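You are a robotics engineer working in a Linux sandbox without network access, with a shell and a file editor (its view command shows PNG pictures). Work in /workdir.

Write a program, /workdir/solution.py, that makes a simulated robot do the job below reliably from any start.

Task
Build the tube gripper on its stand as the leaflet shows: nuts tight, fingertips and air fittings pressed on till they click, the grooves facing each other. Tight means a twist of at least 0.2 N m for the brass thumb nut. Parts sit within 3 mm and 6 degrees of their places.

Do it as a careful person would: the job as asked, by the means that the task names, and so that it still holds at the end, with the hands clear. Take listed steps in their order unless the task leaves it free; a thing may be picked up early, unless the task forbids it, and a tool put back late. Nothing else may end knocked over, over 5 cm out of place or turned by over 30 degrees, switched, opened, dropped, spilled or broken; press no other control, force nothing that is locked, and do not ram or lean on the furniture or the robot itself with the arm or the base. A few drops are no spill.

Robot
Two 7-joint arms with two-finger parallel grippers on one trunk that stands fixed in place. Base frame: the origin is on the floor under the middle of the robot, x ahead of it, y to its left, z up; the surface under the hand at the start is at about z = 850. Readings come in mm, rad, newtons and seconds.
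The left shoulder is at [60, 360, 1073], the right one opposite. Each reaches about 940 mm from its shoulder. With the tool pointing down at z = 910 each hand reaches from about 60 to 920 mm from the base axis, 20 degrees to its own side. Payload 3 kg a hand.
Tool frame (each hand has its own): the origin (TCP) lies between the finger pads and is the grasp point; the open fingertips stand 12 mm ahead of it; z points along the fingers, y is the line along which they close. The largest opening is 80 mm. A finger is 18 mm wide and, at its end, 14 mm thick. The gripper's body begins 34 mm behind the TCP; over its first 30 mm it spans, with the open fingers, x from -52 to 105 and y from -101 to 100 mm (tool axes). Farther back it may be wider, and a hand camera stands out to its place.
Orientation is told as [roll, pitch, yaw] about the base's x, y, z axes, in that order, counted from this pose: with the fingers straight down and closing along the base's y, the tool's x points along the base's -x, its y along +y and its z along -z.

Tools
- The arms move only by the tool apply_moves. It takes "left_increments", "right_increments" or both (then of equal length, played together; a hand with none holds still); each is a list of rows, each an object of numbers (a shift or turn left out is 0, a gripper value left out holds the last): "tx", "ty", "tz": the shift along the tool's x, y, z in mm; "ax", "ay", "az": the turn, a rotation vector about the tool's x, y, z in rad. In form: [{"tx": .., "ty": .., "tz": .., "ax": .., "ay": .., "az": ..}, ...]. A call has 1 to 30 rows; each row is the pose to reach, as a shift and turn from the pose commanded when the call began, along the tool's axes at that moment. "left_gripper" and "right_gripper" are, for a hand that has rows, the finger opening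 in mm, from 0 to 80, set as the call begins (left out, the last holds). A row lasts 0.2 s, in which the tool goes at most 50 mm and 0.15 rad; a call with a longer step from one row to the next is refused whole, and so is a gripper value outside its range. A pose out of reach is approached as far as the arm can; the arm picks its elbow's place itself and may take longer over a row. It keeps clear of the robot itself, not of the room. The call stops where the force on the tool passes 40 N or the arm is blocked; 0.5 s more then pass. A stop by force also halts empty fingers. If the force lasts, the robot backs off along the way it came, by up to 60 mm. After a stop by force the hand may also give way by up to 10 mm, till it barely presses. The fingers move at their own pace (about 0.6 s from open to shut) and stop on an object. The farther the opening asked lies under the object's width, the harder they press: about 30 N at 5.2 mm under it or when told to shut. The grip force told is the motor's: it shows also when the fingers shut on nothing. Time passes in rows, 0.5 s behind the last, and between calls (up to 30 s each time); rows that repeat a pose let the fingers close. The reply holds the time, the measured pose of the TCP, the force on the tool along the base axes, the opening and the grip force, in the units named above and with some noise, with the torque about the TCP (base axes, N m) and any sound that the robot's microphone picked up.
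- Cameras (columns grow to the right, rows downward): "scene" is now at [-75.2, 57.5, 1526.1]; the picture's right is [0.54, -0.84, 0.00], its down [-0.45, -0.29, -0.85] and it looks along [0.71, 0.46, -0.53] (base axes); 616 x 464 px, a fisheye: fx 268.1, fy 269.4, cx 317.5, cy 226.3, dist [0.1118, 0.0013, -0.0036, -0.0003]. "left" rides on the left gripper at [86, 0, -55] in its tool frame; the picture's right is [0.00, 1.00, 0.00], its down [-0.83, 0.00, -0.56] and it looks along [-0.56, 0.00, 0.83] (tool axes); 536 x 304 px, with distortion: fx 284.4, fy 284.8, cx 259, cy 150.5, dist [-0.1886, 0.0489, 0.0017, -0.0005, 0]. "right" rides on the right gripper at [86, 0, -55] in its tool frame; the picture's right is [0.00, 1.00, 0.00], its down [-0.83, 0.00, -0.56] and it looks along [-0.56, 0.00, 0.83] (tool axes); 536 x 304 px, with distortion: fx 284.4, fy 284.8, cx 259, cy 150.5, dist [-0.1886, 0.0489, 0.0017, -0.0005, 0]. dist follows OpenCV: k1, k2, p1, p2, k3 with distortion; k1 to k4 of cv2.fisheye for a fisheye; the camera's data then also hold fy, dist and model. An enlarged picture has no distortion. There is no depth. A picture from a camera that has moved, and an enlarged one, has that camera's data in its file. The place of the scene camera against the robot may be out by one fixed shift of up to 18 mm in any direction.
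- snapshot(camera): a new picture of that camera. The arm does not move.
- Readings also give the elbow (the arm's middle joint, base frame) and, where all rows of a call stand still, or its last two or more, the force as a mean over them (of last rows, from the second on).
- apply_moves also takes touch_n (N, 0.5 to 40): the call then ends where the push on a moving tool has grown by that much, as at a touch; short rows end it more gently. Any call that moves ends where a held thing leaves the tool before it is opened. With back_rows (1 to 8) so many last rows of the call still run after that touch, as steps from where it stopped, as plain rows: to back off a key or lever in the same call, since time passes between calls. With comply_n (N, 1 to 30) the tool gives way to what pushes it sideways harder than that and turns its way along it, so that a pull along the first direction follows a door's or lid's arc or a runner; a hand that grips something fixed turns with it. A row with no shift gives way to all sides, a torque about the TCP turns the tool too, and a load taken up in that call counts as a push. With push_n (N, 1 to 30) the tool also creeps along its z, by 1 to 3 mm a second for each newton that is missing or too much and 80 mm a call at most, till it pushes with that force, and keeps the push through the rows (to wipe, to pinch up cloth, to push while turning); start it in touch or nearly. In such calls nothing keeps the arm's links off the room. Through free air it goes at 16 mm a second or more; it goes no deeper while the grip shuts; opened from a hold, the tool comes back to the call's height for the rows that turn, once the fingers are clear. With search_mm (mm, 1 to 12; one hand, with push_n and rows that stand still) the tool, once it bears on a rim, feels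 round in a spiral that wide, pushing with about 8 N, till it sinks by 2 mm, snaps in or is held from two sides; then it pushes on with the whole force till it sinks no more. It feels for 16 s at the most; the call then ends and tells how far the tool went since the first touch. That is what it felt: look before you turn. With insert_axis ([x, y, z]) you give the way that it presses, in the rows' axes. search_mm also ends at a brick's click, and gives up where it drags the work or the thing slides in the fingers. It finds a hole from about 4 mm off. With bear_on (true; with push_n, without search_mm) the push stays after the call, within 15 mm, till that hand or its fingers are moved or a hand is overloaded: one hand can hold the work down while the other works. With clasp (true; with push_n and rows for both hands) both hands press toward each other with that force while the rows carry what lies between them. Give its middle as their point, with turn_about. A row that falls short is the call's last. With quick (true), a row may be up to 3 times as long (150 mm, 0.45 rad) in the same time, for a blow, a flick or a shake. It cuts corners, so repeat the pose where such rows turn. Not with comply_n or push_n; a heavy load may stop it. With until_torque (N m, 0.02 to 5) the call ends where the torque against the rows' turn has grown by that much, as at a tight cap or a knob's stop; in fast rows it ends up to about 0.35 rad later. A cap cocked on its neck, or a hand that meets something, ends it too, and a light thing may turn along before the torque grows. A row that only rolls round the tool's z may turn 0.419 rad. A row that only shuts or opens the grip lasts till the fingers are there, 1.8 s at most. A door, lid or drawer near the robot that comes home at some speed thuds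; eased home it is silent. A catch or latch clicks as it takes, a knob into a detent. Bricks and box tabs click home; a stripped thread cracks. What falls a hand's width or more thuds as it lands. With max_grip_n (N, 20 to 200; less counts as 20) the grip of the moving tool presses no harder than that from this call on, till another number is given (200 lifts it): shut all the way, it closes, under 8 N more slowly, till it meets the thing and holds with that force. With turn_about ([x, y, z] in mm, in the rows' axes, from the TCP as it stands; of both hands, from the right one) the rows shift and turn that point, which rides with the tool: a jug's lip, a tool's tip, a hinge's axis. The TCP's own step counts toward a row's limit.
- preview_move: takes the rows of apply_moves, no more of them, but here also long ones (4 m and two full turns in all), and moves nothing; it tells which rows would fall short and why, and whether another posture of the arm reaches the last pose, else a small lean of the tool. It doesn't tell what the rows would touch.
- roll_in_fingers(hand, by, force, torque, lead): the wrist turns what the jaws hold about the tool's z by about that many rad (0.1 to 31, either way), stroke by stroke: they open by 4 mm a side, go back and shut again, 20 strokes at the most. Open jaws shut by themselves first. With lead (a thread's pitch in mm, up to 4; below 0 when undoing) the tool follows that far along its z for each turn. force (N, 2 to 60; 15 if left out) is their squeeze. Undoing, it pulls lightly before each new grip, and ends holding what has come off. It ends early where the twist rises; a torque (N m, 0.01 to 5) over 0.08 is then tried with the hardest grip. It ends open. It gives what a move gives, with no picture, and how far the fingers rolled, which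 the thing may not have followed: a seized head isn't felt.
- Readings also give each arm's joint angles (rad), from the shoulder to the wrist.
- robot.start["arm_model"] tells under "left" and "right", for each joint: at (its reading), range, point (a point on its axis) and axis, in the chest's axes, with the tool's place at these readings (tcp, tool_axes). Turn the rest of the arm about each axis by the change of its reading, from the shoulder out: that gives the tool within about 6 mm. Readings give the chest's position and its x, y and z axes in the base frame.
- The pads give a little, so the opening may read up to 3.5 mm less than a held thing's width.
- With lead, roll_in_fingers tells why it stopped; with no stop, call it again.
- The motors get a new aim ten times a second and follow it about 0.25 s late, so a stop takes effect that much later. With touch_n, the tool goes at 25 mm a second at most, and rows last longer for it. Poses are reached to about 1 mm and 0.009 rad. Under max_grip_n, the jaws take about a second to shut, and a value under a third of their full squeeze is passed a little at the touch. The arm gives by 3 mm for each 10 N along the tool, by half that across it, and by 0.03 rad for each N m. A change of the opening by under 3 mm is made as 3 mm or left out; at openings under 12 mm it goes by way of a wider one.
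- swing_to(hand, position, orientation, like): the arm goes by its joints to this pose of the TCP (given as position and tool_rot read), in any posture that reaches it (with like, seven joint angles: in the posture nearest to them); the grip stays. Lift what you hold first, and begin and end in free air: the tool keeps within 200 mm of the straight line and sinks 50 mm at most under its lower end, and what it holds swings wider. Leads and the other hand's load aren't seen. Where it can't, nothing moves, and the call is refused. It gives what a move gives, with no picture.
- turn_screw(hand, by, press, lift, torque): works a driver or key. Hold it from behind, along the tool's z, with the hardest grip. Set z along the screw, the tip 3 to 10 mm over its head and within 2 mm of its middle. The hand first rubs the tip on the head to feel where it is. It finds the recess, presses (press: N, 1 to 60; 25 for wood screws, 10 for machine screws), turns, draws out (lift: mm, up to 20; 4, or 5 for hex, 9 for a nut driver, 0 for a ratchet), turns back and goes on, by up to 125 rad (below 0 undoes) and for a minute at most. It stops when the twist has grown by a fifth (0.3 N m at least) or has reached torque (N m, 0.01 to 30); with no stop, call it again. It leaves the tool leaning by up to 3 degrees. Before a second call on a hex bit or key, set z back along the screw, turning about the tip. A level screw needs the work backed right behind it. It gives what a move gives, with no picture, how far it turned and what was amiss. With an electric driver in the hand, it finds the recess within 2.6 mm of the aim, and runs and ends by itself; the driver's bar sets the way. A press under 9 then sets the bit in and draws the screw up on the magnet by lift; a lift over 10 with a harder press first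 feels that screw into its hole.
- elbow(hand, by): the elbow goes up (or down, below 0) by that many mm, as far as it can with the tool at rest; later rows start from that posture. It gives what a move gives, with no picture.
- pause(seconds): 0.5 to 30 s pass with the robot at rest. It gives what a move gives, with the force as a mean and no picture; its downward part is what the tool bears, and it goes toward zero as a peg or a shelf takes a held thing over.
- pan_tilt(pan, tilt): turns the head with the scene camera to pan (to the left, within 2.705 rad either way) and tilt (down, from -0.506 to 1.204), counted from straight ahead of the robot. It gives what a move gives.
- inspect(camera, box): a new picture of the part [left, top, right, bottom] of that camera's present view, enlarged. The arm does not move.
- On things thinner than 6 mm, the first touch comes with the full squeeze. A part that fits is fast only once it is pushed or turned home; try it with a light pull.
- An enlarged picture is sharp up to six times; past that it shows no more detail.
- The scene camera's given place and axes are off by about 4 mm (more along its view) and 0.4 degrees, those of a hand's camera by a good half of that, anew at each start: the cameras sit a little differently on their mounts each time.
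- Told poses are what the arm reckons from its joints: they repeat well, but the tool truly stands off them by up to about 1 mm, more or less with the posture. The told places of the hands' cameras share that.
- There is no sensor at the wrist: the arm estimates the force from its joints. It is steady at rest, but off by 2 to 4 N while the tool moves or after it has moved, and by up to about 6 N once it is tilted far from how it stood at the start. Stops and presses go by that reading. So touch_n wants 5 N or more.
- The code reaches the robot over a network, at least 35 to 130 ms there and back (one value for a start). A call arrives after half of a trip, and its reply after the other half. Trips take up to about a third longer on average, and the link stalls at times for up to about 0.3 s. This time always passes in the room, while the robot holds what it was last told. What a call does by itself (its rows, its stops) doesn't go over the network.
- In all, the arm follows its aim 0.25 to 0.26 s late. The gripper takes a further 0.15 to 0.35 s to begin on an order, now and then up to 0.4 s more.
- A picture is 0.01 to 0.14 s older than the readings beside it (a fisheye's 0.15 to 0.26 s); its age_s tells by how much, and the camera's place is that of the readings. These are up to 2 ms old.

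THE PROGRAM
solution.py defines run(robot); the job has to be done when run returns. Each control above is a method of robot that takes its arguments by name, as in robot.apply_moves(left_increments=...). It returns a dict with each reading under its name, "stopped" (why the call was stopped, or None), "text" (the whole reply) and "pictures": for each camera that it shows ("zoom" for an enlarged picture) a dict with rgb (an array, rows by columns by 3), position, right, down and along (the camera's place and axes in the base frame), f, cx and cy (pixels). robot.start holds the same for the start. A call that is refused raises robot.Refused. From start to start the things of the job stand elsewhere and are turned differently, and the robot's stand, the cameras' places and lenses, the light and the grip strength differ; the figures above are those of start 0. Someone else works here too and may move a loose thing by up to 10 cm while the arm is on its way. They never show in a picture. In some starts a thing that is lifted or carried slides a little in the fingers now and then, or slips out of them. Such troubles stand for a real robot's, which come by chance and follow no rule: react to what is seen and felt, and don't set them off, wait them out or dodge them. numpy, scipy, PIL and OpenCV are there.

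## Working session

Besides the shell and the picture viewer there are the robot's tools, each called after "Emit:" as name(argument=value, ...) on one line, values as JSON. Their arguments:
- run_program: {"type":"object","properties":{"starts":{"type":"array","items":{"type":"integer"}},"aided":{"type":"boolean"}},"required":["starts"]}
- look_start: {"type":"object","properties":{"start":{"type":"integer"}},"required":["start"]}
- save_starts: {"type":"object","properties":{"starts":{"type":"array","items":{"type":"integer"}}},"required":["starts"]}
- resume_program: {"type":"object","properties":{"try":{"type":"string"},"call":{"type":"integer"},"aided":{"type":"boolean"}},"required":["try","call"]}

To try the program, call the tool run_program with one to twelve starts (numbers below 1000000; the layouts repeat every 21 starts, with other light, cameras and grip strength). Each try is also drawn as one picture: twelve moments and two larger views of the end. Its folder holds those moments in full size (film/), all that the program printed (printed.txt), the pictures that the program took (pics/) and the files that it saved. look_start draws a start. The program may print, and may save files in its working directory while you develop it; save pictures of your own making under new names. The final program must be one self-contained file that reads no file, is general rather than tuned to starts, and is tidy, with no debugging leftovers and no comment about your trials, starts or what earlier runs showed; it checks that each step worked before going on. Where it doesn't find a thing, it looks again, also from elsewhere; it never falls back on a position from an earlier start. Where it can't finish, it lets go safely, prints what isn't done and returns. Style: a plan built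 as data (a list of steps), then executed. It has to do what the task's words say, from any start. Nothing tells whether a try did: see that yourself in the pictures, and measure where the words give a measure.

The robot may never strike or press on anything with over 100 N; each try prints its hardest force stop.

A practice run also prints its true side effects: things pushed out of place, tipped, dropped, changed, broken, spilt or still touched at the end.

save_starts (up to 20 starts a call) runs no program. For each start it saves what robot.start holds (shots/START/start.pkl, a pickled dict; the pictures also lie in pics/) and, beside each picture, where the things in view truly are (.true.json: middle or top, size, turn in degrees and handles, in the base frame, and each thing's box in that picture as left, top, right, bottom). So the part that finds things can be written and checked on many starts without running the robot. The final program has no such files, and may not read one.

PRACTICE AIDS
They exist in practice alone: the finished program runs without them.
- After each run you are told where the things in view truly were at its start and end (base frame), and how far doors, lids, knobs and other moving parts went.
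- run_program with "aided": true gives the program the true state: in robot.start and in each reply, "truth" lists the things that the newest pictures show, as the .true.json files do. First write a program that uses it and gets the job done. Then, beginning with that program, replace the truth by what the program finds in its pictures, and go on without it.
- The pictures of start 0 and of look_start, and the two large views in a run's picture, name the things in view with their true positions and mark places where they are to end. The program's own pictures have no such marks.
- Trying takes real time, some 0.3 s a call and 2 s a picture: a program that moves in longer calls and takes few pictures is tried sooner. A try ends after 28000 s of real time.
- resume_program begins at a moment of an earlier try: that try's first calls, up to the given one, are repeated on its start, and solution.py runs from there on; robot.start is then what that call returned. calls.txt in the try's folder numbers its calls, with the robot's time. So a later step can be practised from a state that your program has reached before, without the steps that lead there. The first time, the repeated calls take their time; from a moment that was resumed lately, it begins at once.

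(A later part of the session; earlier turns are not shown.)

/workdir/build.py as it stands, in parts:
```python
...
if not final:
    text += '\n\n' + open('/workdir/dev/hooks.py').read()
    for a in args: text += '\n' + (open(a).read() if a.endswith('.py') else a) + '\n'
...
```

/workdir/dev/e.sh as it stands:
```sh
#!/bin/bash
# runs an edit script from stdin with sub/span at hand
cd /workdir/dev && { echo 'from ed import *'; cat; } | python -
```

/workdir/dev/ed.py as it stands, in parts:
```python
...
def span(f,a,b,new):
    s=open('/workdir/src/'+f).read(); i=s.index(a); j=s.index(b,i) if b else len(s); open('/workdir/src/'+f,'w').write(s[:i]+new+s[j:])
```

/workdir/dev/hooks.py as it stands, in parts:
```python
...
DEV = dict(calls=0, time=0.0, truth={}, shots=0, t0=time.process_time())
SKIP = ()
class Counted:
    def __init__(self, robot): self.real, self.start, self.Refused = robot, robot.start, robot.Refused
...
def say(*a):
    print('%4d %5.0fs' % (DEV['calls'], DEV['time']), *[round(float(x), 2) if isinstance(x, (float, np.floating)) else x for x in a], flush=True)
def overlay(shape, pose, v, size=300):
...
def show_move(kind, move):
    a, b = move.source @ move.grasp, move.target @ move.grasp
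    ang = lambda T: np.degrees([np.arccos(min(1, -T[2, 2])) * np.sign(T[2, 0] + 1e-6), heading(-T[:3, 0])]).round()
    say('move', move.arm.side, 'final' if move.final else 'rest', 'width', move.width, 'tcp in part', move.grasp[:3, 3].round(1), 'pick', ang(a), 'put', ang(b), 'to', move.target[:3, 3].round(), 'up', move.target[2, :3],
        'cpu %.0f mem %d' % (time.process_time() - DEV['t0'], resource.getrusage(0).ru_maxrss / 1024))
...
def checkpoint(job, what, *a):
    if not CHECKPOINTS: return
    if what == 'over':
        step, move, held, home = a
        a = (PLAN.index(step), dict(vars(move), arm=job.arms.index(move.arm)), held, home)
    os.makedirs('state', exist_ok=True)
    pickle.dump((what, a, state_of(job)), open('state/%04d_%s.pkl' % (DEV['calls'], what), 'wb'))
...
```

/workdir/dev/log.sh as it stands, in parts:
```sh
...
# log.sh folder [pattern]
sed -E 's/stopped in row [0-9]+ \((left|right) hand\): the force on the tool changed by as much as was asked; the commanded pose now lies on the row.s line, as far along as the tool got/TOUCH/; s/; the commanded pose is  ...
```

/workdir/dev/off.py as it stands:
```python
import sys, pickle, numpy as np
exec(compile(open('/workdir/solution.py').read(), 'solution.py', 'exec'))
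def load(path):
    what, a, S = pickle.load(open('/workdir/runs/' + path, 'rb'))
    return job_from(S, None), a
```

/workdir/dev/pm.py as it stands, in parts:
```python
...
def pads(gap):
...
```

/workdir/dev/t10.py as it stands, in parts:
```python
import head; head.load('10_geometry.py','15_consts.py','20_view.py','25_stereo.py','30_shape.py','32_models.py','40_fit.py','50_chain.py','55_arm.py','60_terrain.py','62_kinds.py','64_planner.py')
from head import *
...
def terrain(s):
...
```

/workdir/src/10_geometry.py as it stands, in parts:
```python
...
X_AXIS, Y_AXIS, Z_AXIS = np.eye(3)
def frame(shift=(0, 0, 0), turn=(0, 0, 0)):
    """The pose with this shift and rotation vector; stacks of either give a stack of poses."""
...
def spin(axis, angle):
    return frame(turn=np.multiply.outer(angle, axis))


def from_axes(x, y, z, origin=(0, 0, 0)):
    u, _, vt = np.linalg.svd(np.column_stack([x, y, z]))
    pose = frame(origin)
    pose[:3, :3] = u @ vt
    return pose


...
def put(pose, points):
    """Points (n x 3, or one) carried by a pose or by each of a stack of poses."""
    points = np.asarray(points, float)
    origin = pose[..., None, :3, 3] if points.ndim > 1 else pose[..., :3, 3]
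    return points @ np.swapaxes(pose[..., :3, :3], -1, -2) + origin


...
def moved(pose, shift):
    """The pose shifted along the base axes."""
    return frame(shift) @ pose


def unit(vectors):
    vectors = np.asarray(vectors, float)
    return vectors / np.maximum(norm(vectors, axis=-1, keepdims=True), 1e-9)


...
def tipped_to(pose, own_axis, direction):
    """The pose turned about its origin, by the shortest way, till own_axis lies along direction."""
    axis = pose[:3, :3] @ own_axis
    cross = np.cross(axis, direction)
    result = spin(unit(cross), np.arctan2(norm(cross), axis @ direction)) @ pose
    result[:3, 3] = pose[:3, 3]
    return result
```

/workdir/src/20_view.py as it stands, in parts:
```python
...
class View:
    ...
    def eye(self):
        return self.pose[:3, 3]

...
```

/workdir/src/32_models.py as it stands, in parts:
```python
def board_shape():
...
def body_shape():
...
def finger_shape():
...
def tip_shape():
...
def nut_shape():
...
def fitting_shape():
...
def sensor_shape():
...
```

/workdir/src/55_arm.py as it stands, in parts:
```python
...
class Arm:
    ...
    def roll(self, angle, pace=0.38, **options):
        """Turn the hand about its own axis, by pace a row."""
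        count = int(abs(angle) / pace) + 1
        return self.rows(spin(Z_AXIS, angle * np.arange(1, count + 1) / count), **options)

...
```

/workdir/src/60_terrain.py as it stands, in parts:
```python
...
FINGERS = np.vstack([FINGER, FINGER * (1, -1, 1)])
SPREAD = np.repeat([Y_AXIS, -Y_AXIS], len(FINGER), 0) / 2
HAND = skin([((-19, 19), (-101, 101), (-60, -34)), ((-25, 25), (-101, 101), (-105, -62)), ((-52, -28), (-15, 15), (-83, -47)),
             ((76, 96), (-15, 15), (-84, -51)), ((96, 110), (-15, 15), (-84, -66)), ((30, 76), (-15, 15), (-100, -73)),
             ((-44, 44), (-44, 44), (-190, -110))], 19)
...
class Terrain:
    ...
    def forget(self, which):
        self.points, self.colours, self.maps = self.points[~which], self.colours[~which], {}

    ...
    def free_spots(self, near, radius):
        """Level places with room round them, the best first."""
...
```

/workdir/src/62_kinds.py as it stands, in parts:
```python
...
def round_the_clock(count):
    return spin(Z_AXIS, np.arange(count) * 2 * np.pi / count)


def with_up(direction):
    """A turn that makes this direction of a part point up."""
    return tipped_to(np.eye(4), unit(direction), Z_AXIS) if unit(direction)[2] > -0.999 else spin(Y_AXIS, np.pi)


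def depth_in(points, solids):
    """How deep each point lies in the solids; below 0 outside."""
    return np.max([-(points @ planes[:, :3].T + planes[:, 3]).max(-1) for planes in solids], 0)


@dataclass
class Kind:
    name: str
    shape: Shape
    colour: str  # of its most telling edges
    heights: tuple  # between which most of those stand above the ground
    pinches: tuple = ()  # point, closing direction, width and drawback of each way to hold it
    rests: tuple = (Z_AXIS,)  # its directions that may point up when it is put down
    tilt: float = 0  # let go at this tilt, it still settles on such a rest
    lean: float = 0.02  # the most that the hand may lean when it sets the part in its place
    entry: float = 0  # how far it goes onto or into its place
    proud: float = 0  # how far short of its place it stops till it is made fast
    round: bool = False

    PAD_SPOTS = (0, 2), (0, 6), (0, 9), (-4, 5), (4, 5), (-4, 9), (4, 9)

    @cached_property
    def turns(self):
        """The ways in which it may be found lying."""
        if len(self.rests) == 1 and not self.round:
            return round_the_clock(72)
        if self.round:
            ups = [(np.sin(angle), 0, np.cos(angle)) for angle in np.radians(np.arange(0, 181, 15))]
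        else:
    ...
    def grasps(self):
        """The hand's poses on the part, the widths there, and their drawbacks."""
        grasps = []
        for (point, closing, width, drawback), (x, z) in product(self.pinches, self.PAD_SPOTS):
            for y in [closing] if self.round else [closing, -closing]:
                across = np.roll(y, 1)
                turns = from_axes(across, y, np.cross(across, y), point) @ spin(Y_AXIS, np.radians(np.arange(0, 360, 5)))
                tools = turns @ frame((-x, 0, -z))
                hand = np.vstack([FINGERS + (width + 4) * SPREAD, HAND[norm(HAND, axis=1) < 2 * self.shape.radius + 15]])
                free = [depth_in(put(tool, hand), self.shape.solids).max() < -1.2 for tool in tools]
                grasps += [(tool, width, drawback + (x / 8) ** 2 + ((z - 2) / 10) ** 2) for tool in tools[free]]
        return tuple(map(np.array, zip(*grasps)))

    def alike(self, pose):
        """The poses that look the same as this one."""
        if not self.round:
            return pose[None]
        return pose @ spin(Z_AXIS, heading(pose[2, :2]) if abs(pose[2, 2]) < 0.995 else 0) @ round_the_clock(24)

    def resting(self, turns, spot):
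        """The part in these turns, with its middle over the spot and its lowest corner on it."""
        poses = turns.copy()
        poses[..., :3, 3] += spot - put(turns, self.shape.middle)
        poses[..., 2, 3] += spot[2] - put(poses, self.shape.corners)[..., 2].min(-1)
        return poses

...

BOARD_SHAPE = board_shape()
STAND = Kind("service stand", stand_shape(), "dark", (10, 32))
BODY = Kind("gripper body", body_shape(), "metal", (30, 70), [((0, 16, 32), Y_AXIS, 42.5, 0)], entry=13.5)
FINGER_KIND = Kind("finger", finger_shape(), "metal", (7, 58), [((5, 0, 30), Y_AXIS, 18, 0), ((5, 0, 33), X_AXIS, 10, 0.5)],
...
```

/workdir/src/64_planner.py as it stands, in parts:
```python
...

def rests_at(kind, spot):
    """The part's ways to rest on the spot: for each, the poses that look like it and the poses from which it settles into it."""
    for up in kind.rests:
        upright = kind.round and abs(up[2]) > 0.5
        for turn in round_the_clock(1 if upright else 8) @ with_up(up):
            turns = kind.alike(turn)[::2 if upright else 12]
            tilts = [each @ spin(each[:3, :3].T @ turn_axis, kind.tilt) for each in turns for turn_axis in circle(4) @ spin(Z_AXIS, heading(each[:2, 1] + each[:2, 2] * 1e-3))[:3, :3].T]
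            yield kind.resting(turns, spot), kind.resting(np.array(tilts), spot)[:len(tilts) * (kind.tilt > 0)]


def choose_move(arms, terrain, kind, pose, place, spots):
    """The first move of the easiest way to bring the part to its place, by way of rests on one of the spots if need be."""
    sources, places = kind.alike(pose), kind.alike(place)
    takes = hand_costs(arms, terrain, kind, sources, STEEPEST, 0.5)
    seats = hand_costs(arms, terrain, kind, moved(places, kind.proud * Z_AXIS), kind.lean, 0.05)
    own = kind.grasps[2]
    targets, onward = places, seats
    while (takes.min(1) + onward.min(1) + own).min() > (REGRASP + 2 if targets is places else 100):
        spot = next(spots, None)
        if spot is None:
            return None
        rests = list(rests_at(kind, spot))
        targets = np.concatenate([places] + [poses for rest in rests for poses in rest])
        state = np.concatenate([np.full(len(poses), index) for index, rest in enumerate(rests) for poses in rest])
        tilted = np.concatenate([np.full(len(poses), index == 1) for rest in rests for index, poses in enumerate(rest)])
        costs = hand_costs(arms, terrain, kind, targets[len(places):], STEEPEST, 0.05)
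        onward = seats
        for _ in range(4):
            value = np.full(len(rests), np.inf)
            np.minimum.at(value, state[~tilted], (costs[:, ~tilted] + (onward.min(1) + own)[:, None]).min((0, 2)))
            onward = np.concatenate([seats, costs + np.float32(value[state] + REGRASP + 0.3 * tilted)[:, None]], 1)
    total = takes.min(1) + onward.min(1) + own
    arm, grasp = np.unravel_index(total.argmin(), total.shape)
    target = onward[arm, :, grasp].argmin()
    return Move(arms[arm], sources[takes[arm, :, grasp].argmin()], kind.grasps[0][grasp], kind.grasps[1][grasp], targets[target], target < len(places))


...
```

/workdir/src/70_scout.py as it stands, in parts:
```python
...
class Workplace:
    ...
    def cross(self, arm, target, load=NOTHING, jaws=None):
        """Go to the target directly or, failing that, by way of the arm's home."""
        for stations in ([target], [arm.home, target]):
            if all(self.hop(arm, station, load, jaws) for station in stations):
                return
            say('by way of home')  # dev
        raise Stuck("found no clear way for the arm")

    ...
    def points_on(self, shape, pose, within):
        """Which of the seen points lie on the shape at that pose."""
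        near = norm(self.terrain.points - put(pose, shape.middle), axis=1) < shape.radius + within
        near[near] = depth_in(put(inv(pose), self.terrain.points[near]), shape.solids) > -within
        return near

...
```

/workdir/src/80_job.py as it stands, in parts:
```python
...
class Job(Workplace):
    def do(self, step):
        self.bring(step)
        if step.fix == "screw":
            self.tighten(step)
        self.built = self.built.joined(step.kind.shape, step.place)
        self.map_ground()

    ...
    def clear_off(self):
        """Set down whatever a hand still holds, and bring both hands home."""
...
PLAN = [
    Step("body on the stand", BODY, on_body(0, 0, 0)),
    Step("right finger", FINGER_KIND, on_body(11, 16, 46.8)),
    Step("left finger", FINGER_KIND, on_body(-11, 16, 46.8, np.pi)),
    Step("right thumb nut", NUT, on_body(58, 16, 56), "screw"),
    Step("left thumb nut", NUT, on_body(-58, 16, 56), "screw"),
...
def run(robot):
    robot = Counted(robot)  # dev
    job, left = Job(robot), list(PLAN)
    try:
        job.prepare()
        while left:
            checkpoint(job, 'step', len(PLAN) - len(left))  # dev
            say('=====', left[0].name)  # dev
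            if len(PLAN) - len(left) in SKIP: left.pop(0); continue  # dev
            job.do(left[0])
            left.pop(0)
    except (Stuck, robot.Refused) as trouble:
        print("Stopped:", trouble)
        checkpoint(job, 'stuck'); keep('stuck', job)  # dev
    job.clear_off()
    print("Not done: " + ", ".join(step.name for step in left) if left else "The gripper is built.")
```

```bash
cd /workdir; dev/e.sh <<'EOF'
span('64_planner.py', 'def rests_at', 'def choose_move', '''def rests_at(kind, spot):
    """The part's ways to rest on the spot: for each, the poses that look like it and the poses from which it settles into it."""
    for up in kind.rests:
        upright = kind.round and abs(up[2]) > 0.5
        tilts = frame(turn=[side * kind.tilt * axis for axis in np.eye(3) for side in (-1, 1) if abs(axis @ up) < 0.5])[:4 * (kind.tilt > 0)]
        for turn in round_the_clock(1 if upright else 8) @ with_up(up):
            turns = kind.alike(turn)[::2 if upright else 12]
            yield kind.resting(turns, spot), kind.resting((turns[:, None] @ tilts).reshape(-1, 4, 4), spot)


''')
sub('62_kinds.py', '''    round: bool = False

    PAD_SPOTS = (0, 2), (0, 6), (0, 9), (-4, 5), (4, 5), (-4, 9), (4, 9)
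''', '''    round: bool = False
''')
sub('62_kinds.py', '''@dataclass
class Kind:''', '''@dataclass
class Pinch:
    """A way to hold a part: closing along that direction through that point, which lies at one of the spots (x, z) of the pads."""
    point: tuple
    closing: np.ndarray
    width: float
    drawback: float = 0
    spots: tuple = ((0, 2), (0, 6), (0, 9), (-4, 5), (4, 5), (-4, 9), (4, 9))


@dataclass
class Kind:''')
sub('62_kinds.py', '''    pinches: tuple = ()  # point, closing direction, width and drawback of each way to hold it
''', '''    pinches: tuple = ()
''')
span('62_kinds.py', '        for (point, closing', '        return tuple(map', '''        for pinch in self.pinches:
            hand = np.vstack([FINGERS + (pinch.width + 4) * SPREAD, HAND[norm(HAND, axis=1) < 2 * self.shape.radius + 15]])
            for (x, z), side in product(pinch.spots, (1,) if self.round and not pinch.closing[2] else (1, -1)):
                y, across = side * pinch.closing, np.roll(pinch.closing, 1)
                turns = from_axes(across, y, np.cross(across, y), pinch.point) @ spin(Y_AXIS, np.radians(np.arange(0, 360, 5)))
                tools = turns @ frame((-x, 0, -z))
                free = [depth_in(put(tool, hand), self.shape.solids).max() < -1.2 for tool in tools]
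                grasps += [(tool, pinch.width, pinch.drawback + (x / 8) ** 2 + ((z - 2) / 10) ** 2) for tool in tools[free]]
''')
span('62_kinds.py', 'BODY = Kind', None, '''BODY = Kind("gripper body", body_shape(), "metal", (30, 70), [Pinch((0, 16, 32), Y_AXIS, 42.5)], entry=13.5)
FINGER_KIND = Kind("finger", finger_shape(), "metal", (7, 58), [Pinch((5, 0, 30), Y_AXIS, 18), Pinch((5, 0, 33), X_AXIS, 10, 0.5)],
                   (Z_AXIS, Y_AXIS, -Y_AXIS), tilt=0.18, entry=20.2)
NUT = Kind("thumb nut", nut_shape(), "yellow", (8, 19), [Pinch((0, 0, 12), Y_AXIS, 25.2)], (Z_AXIS, X_AXIS),
           tilt=0.35, entry=11.2, proud=6.3, round=True)
TIP = Kind("fingertip", tip_shape(), "orange", (8, 26),
           [Pinch((0, 0, 13), Y_AXIS, 20), Pinch((0, 0, 12), X_AXIS, 19.2, 0.8), Pinch((2, 0, 11), Z_AXIS, 22, 0.5)],
           (*np.eye(3), -X_AXIS, -Y_AXIS), tilt=0.35, entry=12, proud=4.5)
FITTING = Kind("air fitting", fitting_shape(), "blue", (3, 18),
               [Pinch((0, 0, 18), Y_AXIS, 14), Pinch((0, 0, 20.5), Y_AXIS, 14, 0.3), *last_resorts(17, 14, 28)],
               (X_AXIS,), lean=1.0, entry=10, proud=3, round=True)
SENSOR = Kind("jaw sensor", sensor_shape(), "yellow", (22, 47), [Pinch((0, 0, 32), Y_AXIS, 13.7), *last_resorts(29, 13.7, 43)],
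              (Z_AXIS, X_AXIS), lean=0.9, entry=16, round=True)
''')
sub('62_kinds.py', '''BOARD_SHAPE = board_shape()''', '''def last_resorts(waist, width, length):
    """Ways to get at a rod that lies against an edge: from end to end, or with the very tips of the pads."""
    return Pinch((0, 0, length / 2), Z_AXIS, length, 3, ((0, 9), (-7, 9), (7, 9))), Pinch((0, 0, waist), Y_AXIS, width, 5, ((0, 14),))


BOARD_SHAPE = board_shape()''')
s=open('hooks.py').read()
s=s.replace("for x in a], flush=True)", "for x in a], flush=True, file=LOG)").replace("SKIP = ()", "SKIP = ()\nLOG = sys.stdout if os.getcwd() == '/workdir' and 'OFFLINE' in globals() else open('log.txt', 'w')")
open('hooks.py','w').write(s)
s=open('off.py').read().replace("exec(compile", "OFFLINE = True\nexec(compile"); open('off.py','w').write(s)
s=open('log.sh').read().replace("/workdir/runs/$1/printed.txt", "/workdir/runs/$1/log.txt /workdir/runs/$1/printed.txt"); open('log.sh','w').write(s)
sub('80_job.py', '''            job.do(left[0])
''', '''            if len(left) <= 6: dev_do(job, left.pop(0)); continue  # dev
            job.do(left[0])
''')
open('hooks.py','a').write('''def dev_do(job, step):
    try: job.do(step)
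    except Stuck as e:
        say('FAILED', step.name, e); print('FAILED', step.name, e); checkpoint(job, 'stuck'); job.clear_off()
''')
EOF
python build.py; cat > /tmp/t.py <<'EOF'
exec(open('/workdir/dev/off.py').read())
job, a = load('019_start2/state/0623_step.pkl')
import time
for k in (BODY, FINGER_KIND, NUT, TIP, FITTING, SENSOR):
    t = time.time(); print(k.name, len(k.grasps[0]), time.time() - t)
for f in ('0633_examine', '0645_examine'):
    pose = pickle.load(open('/workdir/runs/019_start2/fits/%s.pkl' % f, 'rb'))[2]
    kind = FITTING
    job.terrain.forget(job.points_on(kind.shape, pose, 6))
    pose = moved(pose, -1.0 * Z_AXIS)
    for i in (7, 8):
        t = time.time()
        spots = job.terrain.free_spots(put(job.board, (-205, 0, 0)) * (1, 0, 1), kind.shape.radius)
        m = choose_move(job.arms, job.terrain, kind, pose, job.work @ PLAN[i].place, islice(spots, 3))
        if m: show_move(kind, m)
        print(time.time() - t)
job, a = load('019_start2/state/0530_step.pkl')
for kind, i in ((TIP, 5), (NUT, 4), (FINGER_KIND, 1), (SENSOR, 9)):
  for up in (X_AXIS, -X_AXIS, Y_AXIS, -Z_AXIS):
    pose = kind.resting((spin(Z_AXIS, 1.0) @ with_up(up))[None], np.array([480., -100, 850]))[0]
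    for n in range(5):
        t = time.time()
        spots = job.terrain.free_spots(put(job.board, (-205, 0, 0)) * (1, 0, 1), kind.shape.radius)
        m = choose_move(job.arms, job.terrain, kind, pose, job.work @ PLAN[i].place, islice(spots, 3))
        print(kind.name, up, '%.1f' % (time.time() - t), end=' ')
        if not m: print('none'); break
        show_move(kind, m)
        if m.final: break
        u = max(kind.rests, key=lambda r: m.target[2, :3] @ r) if not kind.round else (Z_AXIS if m.target[2, 2] > .7 else unit(m.target[2, :3] * (1, 1, 0)))
        pose = kind.resting(tipped_to(m.target, u, Z_AXIS)[None], np.append(m.target[:2, 3], 850))[0]
EOF
python /tmp/t.py | sed 's/ \+/ /g; s/ 0 0s move//; s/tcp in part//'
```

```text
1672 lines
gripper body 172 0.5051984786987305
finger 1573 0.32172536849975586
thumb nut 504 0.04029130935668945
fingertip 3024 0.21193981170654297
air fitting 1512 0.18528318405151367
jaw sensor 1008 0.16699647903442383
 right final width 14  [-8.4 0. 25.6] pick [ 57. 161.] put [-35. 12.] to [644. 126. 884.] up [-0. -0. 1.] cpu 2 mem 128
0.6700007915496826
 right final width 14  [-8.4 0. 25.6] pick [ 57. 161.] put [-35. 12.] to [646. 162. 884.] up [-0. -0. 1.] cpu 3 mem 128
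0.5874691009521484
 right rest width 28  [-9.6 -6.2 14. ] pick [ 5. 73.] put [ 5. -0.] to [432. 34. 857.] up [-1. -0. 0.] cpu 4 mem 132
1.1847929954528809
 left rest width 28  [-8.4 -7.8 14. ] pick [ -10. -107.] put [ 5. -0.] to [432. 6. 857.] up [-1. -0. 0.] cpu 5 mem 132
1.189279317855835
fingertip [1. 0. 0.] 4.4 left rest width 20.0  [ 6.4 0. 13.1] pick [ 40. -123.] put [-30. 135.] to [435. 17. 853.] up [0.34 0. 0.94] cpu 9 mem 167
fingertip [1. 0. 0.] 0.1 left final width 20.0  [-0. 0. 22.] pick [ 0. -45.] put [ -0. -93.] to [687. 130. 964.] up [ 0. -0. 1.] cpu 10 mem 167
fingertip [-1. -0. -0.] 4.3 left rest width 20.0  [-6.9 0. 18.8] pick [40. 57.] put [ -30. -135.] to [435. 23. 853.] up [-0.34 0. 0.94] cpu 14 mem 167
fingertip [-1. -0. -0.] 0.1 left final width 20.0  [-0. 0. 22.] pick [ 0. -135.] put [ -0. -93.] to [687. 130. 964.] up [ 0. -0. 1.] cpu 14 mem 167
fingertip [0. 1. 0.] 4.3 left rest width 19.2  [ 0. 6.9 17.8] pick [ 40. -33.] put [ -30. -135.] to [435. 23. 853.] up [0. 0.34 0.94] cpu 18 mem 167
fingertip [0. 1. 0.] 0.1 left final width 20.0  [-0. 0. 22.] pick [ 0. -45.] put [ -0. -93.] to [687. 130. 964.] up [ 0. -0. 1.] cpu 18 mem 167
fingertip [-0. -0. -1.] 4.4 left rest width 20.0  [2.7 0. 3.5] pick [ 40. -123.] put [-30. 135.] to [439. 13. 867.] up [ 0.94 0. -0.34] cpu 23 mem 167
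fingertip [-0. -0. -1.] 4.3 right rest width 20.0  [ 6.4 0. 13.1] pick [ 40. 135.] put [-30. 135.] to [435. 17. 853.] up [0.34 0. 0.94] cpu 27 mem 167
fingertip [-0. -0. -1.] 0.1 left final width 20.0  [-0. 0. 22.] pick [ 0. -45.] put [ -0. -93.] to [687. 130. 964.] up [ 0. -0. 1.] cpu 27 mem 167
thumb nut [1. 0. 0.] 3.1 none
thumb nut [-1. -0. -0.] 3.1 none
thumb nut [0. 1. 0.] 3.1 none
thumb nut [-0. -0. -1.] 3.1 none
finger [1. 0. 0.] 7.4 none
finger [-1. -0. -0.] 7.4 none
finger [0. 1. 0.] 7.1 none
finger [-0. -0. -1.] 7.3 none
jaw sensor [1. 0. 0.] 0.4 left final width 13.7  [-8.8 0. 36.3] pick [ 50. -123.] put [-40. -3.] to [643. 91. 878.] up [-0. -0. 1.] cpu 70 mem 167
jaw sensor [-1. -0. -0.] 0.4 right final width 13.7  [-9.2 0. 35.5] pick [45. 57.] put [-45. 12.] to [643. 91. 878.] up [-0. 0. 1.] cpu 71 mem 167
jaw sensor [0. 1. 0.] 1.0 left rest width 13.7  [ 9. 0. 31.2] pick [ 5. 147.] put [ 5. -45.] to [467. 25. 857.] up [1. 0. 0.] cpu 72 mem 167
jaw sensor [0. 1. 0.] 0.4 right final width 13.7  [-8.8 0. 36.3] pick [ 50. 135.] put [-40. -3.] to [643. 91. 878.] up [-0. -0. 1.] cpu 72 mem 167
jaw sensor [-0. -0. -1.] 1.2 left rest width 13.7  [-11.5 0. 21. ] pick [ 55. -108.] put [-35. -90.] to [452. 62. 857.] up [-1. -0. 0.] cpu 73 mem 167
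jaw sensor [-0. -0. -1.] 1.0 right rest width 13.7  [ 9.8 0. 32.7] pick [20. 90.] put [20. -0.] to [473. 40. 857.] up [1. 0. 0.] cpu 74 mem 167
jaw sensor [-0. -0. -1.] 0.4 right final width 13.7  [-8.8 0. 36.3] pick [ 50. 180.] put [-40. -3.] to [643. 91. 878.] up [-0. -0. 1.] cpu 74 mem 167
```

```bash
cd /workdir; python - <<'EOF' > /tmp/t2.py
s=open('/tmp/t.py').read()
i=s.index("job, a = load('019_start2/state/0530_step.pkl')")
print("exec(open('/workdir/dev/off.py').read())\nimport time\n"+s[i:].replace("019_start2/state/0530_step","013_start2/state/0145_step").replace("((TIP, 5), (NUT, 4), (FINGER_KIND, 1), (SENSOR, 9))","((NUT, 3), (FINGER_KIND, 2))"))
EOF
python /tmp/t2.py | sed 's/ \+/ /g; s/ 0 0s move//; s/tcp in part//'
```

```text
thumb nut [1. 0. 0.] 1.4 left rest width 25.2  [-4.6 0. 15.9] pick [ 40. -123.] put [ -30. -150.] to [434. 91. 852.] up [-0.34 0. 0.94] cpu 1 mem 128
thumb nut [1. 0. 0.] 0.5 right final width 25.2  [-0. 0. 14.] pick [ 0. 60.] put [ 0. 42.] to [685. 84. 931.] up [-0. -0. 1.] cpu 2 mem 128
thumb nut [-1. -0. -0.] 1.2 right rest width 25.2  [-4.6 0. 15.9] pick [40. 57.] put [-30. 120.] to [433. 88. 852.] up [-0.34 0. 0.94] cpu 3 mem 128
thumb nut [-1. -0. -0.] 0.5 right final width 25.2  [-0. 0. 14.] pick [ 0. 60.] put [ 0. 42.] to [685. 84. 931.] up [-0. -0. 1.] cpu 3 mem 128
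thumb nut [0. 1. 0.] 1.3 right rest width 25.2  [-4.6 0. 15.9] pick [ 40. -33.] put [-30. 120.] to [433. 88. 852.] up [-0.34 0. 0.94] cpu 5 mem 128
thumb nut [0. 1. 0.] 0.5 right final width 25.2  [-0. 0. 14.] pick [ 0. 60.] put [ 0. 42.] to [685. 84. 931.] up [-0. -0. 1.] cpu 5 mem 128
thumb nut [-0. -0. -1.] 3.7 none
finger [1. 0. 0.] 7.8 none
finger [-1. -0. -0.] 2.4 right rest width 18  [ 3.6 0. 31.4] pick [45. 57.] put [-35. 180.] to [474. 120. 860.] up [-0.18 0. 0.98] cpu 19 mem 139
finger [-1. -0. -0.] 0.1 left final width 18  [ 5. 0. 32.] pick [ 0. -0.] put [ -0. -93.] to [688. 153. 921.] up [-0. 0. 1.] cpu 19 mem 139
finger [0. 1. 0.] 2.5 right rest width 10  [ 5. 8.2 36.8] pick [-25. 147.] put [ 55. -90.] to [470. 115. 852.] up [0. 0.18 0.98] cpu 22 mem 139
finger [0. 1. 0.] 0.1 left final width 18  [ 5. 0. 32.] pick [ 0. -0.] put [ -0. -93.] to [688. 153. 921.] up [-0. 0. 1.] cpu 22 mem 139
finger [-0. -0. -1.] 2.5 right rest width 10  [ 5. 9.7 31.1] pick [ 55. 147.] put [-25. 180.] to [469. 148. 866.] up [ 0. 0.98 -0.18] cpu 24 mem 139
finger [-0. -0. -1.] 2.6 right rest width 10  [ 5. 9.7 34.9] pick [ 35. 180.] put [-45. 90.] to [470. 115. 852.] up [0. 0.18 0.98] cpu 27 mem 139
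finger [-0. -0. -1.] 0.1 left final width 18  [ 5. 0. 32.] pick [ 0. -0.] put [ -0. -93.] to [688. 153. 921.] up [-0. 0. 1.] cpu 27 mem 139
```

```bash
cd /workdir; ls; wc -l src/*.py dev/*; cat build.py
```

```text
build.py
dev
pics
runs
shots
solution.py
src
start0
     17 src/00_head.py
     74 src/10_geometry.py
     10 src/15_consts.py
     69 src/20_view.py
     35 src/25_stereo.py
     93 src/30_shape.py
    104 src/32_models.py
    126 src/40_fit.py
     60 src/50_chain.py
    108 src/55_arm.py
    121 src/60_terrain.py
    112 src/62_kinds.py
    118 src/64_planner.py
    230 src/70_scout.py
    292 src/80_job.py
      0 dev/__pycache__
     39 dev/bundle.py
     35 dev/cals.pkl
     77 dev/collect.py
      3 dev/data.py
      3 dev/e.sh
      4 dev/ed.py
     58 dev/exp1.py
     13 dev/head.py
     74 dev/hooks.py
      3 dev/log.sh
     18 dev/meas1.py
     27 dev/meas2.py
     44 dev/models0.py
     12 dev/mont.py
      6 dev/off.py
     85 dev/pm.py
     14 dev/rs.py
     10 dev/show1.py
     10 dev/t1.py
     37 dev/t10.py
     17 dev/t11.py
     19 dev/t2.py
     23 dev/t3.py
     24 dev/t4.py
     55 dev/t5.py
     22 dev/t6.py
     39 dev/t7.py
     32 dev/t8.py
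     28 dev/t9.py
    111 dev/v0.py
     14 dev/viz.py
     39 dev/xlib.py
   2564 total
"""python build.py [final] [extra.py | 'NAME = value' ...] -> solution.py"""
import glob, sys
args = sys.argv[1:]
final = 'final' in args
text = ''
for f in sorted(glob.glob('/workdir/src/*.py')):
    body = open(f).read().strip('\n') + '\n'
    if final: body = ''.join(l for l in body.splitlines(True) if not l.rstrip().endswith('# dev'))
    text += ('' if not text else '\n' if body.startswith('COLOURS') else '\n\n') + body
if not final:
    text += '\n\n' + open('/workdir/dev/hooks.py').read()
    for a in args: text += '\n' + (open(a).read() if a.endswith('.py') else a) + '\n'
open('/workdir/solution.py', 'w').write(text)
compile(text, 'solution.py', 'exec'); print(len(text.splitlines()), 'lines')wc: dev/__pycache__: Is a directory
```

```bash
cd /workdir; cat src/00_head.py src/10_geometry.py src/15_consts.py src/62_kinds.py
```

```text
"""Builds the tube gripper on its stand.

The hand cameras map the bench by stereo and find each part by fitting a model of its edges. A planner picks the arm and
the grasp, and puts a part down on the way where it has to be turned or passed on. Lengths are in mm, angles in rad.
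"""
from contextlib import suppress
from dataclasses import dataclass, replace
from functools import cached_property
from itertools import islice, product

import cv2
import numpy as np
from numpy.lib.stride_tricks import sliding_window_view
from numpy.linalg import inv, norm
from scipy import ndimage
from scipy.spatial import ConvexHull, cKDTree
from scipy.spatial.transform import Rotation
# ---------------------------------------------------------------- poses (4 x 4 matrices, mm)

DOWN = np.diag([-1.0, 1.0, -1.0])
X_AXIS, Y_AXIS, Z_AXIS = np.eye(3)


def frame(shift=(0, 0, 0), turn=(0, 0, 0)):
    """The pose with this shift and rotation vector; stacks of either give a stack of poses."""
    shift, turn = np.broadcast_arrays(np.asarray(shift, float), np.asarray(turn, float))
    pose = np.zeros(shift.shape[:-1] + (4, 4))
    pose[..., :3, :3] = Rotation.from_rotvec(turn.reshape(-1, 3).copy()).as_matrix().reshape(shift.shape[:-1] + (3, 3))
    pose[..., :3, 3] = shift
    pose[..., 3, 3] = 1
    return pose


def spin(axis, angle):
    return frame(turn=np.multiply.outer(angle, axis))


def from_axes(x, y, z, origin=(0, 0, 0)):
    u, _, vt = np.linalg.svd(np.column_stack([x, y, z]))
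    pose = frame(origin)
    pose[:3, :3] = u @ vt
    return pose


def from_reading(position, angles):
    return from_axes(*(Rotation.from_euler("xyz", angles).as_matrix() @ DOWN).T, position)


def to_angles(pose):
    return Rotation.from_matrix(pose[:3, :3] @ DOWN).as_euler("xyz")


def put(pose, points):
    """Points (n x 3, or one) carried by a pose or by each of a stack of poses."""
    points = np.asarray(points, float)
    origin = pose[..., None, :3, 3] if points.ndim > 1 else pose[..., :3, 3]
    return points @ np.swapaxes(pose[..., :3, :3], -1, -2) + origin


def turn_of(pose):
    turns = Rotation.from_matrix(pose[..., :3, :3].reshape(-1, 3, 3)).as_rotvec()
    return turns.reshape(pose.shape[:-2] + (3,))


def moved(pose, shift):
    """The pose shifted along the base axes."""
    return frame(shift) @ pose


def unit(vectors):
    vectors = np.asarray(vectors, float)
    return vectors / np.maximum(norm(vectors, axis=-1, keepdims=True), 1e-9)


def between(a, b, share):
    """The pose (or poses) that share of the way from a to b."""
    step = inv(a) @ b
    return a @ frame(np.multiply.outer(share, step[:3, 3]), np.multiply.outer(share, turn_of(step)))


def heading(vector):
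    return np.arctan2(vector[1], vector[0])


def tipped_to(pose, own_axis, direction):
    """The pose turned about its origin, by the shortest way, till own_axis lies along direction."""
    axis = pose[:3, :3] @ own_axis
    cross = np.cross(axis, direction)
    result = spin(unit(cross), np.arctan2(norm(cross), axis @ direction)) @ pose
    result[:3, 3] = pose[:3, 3]
    return result
COLOURS = {  # lowest and highest hue (degrees), saturation and value
    "orange": ((5, 0.5, 0.15), (31, 1, 1)),
    "yellow": ((31, 0.45, 0.1), (85, 1, 1)),
    "green": ((120, 0.13, 0.15), (190, 0.7, 0.8)),
    "blue": ((200, 0.45, 0.15), (240, 1, 1)),
    "metal": ((0, 0, 0.2), (360, 0.3, 1)),
    "dark": ((0, 0, 0), (360, 0.4, 0.55)),
}
TABLE, BOARD = 850.0, 858.0  # heights of the bench and of the kit's board
CAMERA = from_axes((0, 1, 0), (-0.8268, 0, -0.5625), (-0.5625, 0, 0.8268), (85.7, 0, -55.2))  # in the tool's frame
# ---------------------------------------------------------------- the kinds of part

def round_the_clock(count):
    return spin(Z_AXIS, np.arange(count) * 2 * np.pi / count)


def with_up(direction):
    """A turn that makes this direction of a part point up."""
    return tipped_to(np.eye(4), unit(direction), Z_AXIS) if unit(direction)[2] > -0.999 else spin(Y_AXIS, np.pi)


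def depth_in(points, solids):
    """How deep each point lies in the solids; below 0 outside."""
    return np.max([-(points @ planes[:, :3].T + planes[:, 3]).max(-1) for planes in solids], 0)


@dataclass
class Pinch:
    """A way to hold a part: closing along that direction through that point, which lies at one of the spots (x, z) of the pads."""
    point: tuple
    closing: np.ndarray
    width: float
    drawback: float = 0
    spots: tuple = ((0, 2), (0, 6), (0, 9), (-4, 5), (4, 5), (-4, 9), (4, 9))


@dataclass
class Kind:
    name: str
    shape: Shape
    colour: str  # of its most telling edges
    heights: tuple  # between which most of those stand above the ground
    pinches: tuple = ()
    rests: tuple = (Z_AXIS,)  # its directions that may point up when it is put down
    tilt: float = 0  # let go at this tilt, it still settles on such a rest
    lean: float = 0.02  # the most that the hand may lean when it sets the part in its place
    entry: float = 0  # how far it goes onto or into its place
    proud: float = 0  # how far short of its place it stops till it is made fast
    round: bool = False

    @cached_property
    def turns(self):
        """The ways in which it may be found lying."""
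        if len(self.rests) == 1 and not self.round:
            return round_the_clock(72)
        if self.round:
            ups = [(np.sin(angle), 0, np.cos(angle)) for angle in np.radians(np.arange(0, 181, 15))]
        else:
            ups = [up for up in product((-1, -0.41, 0, 0.41, 1), repeat=3) if np.abs(up).max() == 1 and (0 in up or np.abs(up).min() == 1)]
        return np.concatenate([round_the_clock(36) @ with_up(up) for up in ups])

    @cached_property
    def grasps(self):
        """The hand's poses on the part, the widths there, and their drawbacks."""
        grasps = []
        for pinch in self.pinches:
            hand = np.vstack([FINGERS + (pinch.width + 4) * SPREAD, HAND[norm(HAND, axis=1) < 2 * self.shape.radius + 15]])
            for (x, z), side in product(pinch.spots, (1,) if self.round and not pinch.closing[2] else (1, -1)):
                y, across = side * pinch.closing, np.roll(pinch.closing, 1)
                turns = from_axes(across, y, np.cross(across, y), pinch.point) @ spin(Y_AXIS, np.radians(np.arange(0, 360, 5)))
                tools = turns @ frame((-x, 0, -z))
                free = [depth_in(put(tool, hand), self.shape.solids).max() < -1.2 for tool in tools]
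                grasps += [(tool, pinch.width, pinch.drawback + (x / 8) ** 2 + ((z - 2) / 10) ** 2) for tool in tools[free]]
        return tuple(map(np.array, zip(*grasps)))

    def alike(self, pose):
        """The poses that look the same as this one."""
        if not self.round:
            return pose[None]
        return pose @ spin(Z_AXIS, heading(pose[2, :2]) if abs(pose[2, 2]) < 0.995 else 0) @ round_the_clock(24)

    def resting(self, turns, spot):
        """The part in these turns, with its middle over the spot and its lowest corner on it."""
        poses = turns.copy()
        poses[..., :3, 3] += spot - put(turns, self.shape.middle)
        poses[..., 2, 3] += spot[2] - put(poses, self.shape.corners)[..., 2].min(-1)
        return poses

    def recognise(self, views, spot, span, floors, thorough):
        """The best fit of the part, lying on one of the floors within span of the spot; if not thorough, only on its rests."""
        shape = self.shape
        turns = self.turns if thorough else np.concatenate([round_the_clock(24) @ with_up(up) for up in self.rests])
        poses = [self.resting(turns, np.append(spot[:2], floor)) for floor in floors]
        guesses = np.concatenate([likely_poses(shape, some, views[0], span, 10 if thorough else 2) for some in poses])
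        options = dict(reaches=np.array([2.5, 1.8, 1.2, 0.8, 0.6]) * max(1, shape.radius / 30))
        fit = best_fit(shape, guesses, views, **options)
        if thorough:
            own = fit.pose[:3, :3].T
            fit = best_fit(shape, nudged(shape, fit.pose, 1.5 * own, [*0.15 * own, *np.pi * own]), views, **options)
        return fit


def last_resorts(waist, width, length):
    """Ways to get at a rod that lies against an edge: from end to end, or with the very tips of the pads."""
    return Pinch((0, 0, length / 2), Z_AXIS, length, 3, ((0, 9), (-7, 9), (7, 9))), Pinch((0, 0, waist), Y_AXIS, width, 5, ((0, 14),))


BOARD_SHAPE = board_shape()
STAND = Kind("service stand", stand_shape(), "dark", (10, 32))
BODY = Kind("gripper body", body_shape(), "metal", (30, 70), [Pinch((0, 16, 32), Y_AXIS, 42.5)], entry=13.5)
FINGER_KIND = Kind("finger", finger_shape(), "metal", (7, 58), [Pinch((5, 0, 30), Y_AXIS, 18), Pinch((5, 0, 33), X_AXIS, 10, 0.5)],
                   (Z_AXIS, Y_AXIS, -Y_AXIS), tilt=0.18, entry=20.2)
NUT = Kind("thumb nut", nut_shape(), "yellow", (8, 19), [Pinch((0, 0, 12), Y_AXIS, 25.2)], (Z_AXIS, X_AXIS),
           tilt=0.35, entry=11.2, proud=6.3, round=True)
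TIP = Kind("fingertip", tip_shape(), "orange", (8, 26),
           [Pinch((0, 0, 13), Y_AXIS, 20), Pinch((0, 0, 12), X_AXIS, 19.2, 0.8), Pinch((2, 0, 11), Z_AXIS, 22, 0.5)],
           (*np.eye(3), -X_AXIS, -Y_AXIS), tilt=0.35, entry=12, proud=4.5)
FITTING = Kind("air fitting", fitting_shape(), "blue", (3, 18),
               [Pinch((0, 0, 18), Y_AXIS, 14), Pinch((0, 0, 20.5), Y_AXIS, 14, 0.3), *last_resorts(17, 14, 28)],
               (X_AXIS,), lean=1.0, entry=10, proud=3, round=True)
SENSOR = Kind("jaw sensor", sensor_shape(), "yellow", (22, 47), [Pinch((0, 0, 32), Y_AXIS, 13.7), *last_resorts(29, 13.7, 43)],
              (Z_AXIS, X_AXIS), lean=0.9, entry=16, round=True)
```

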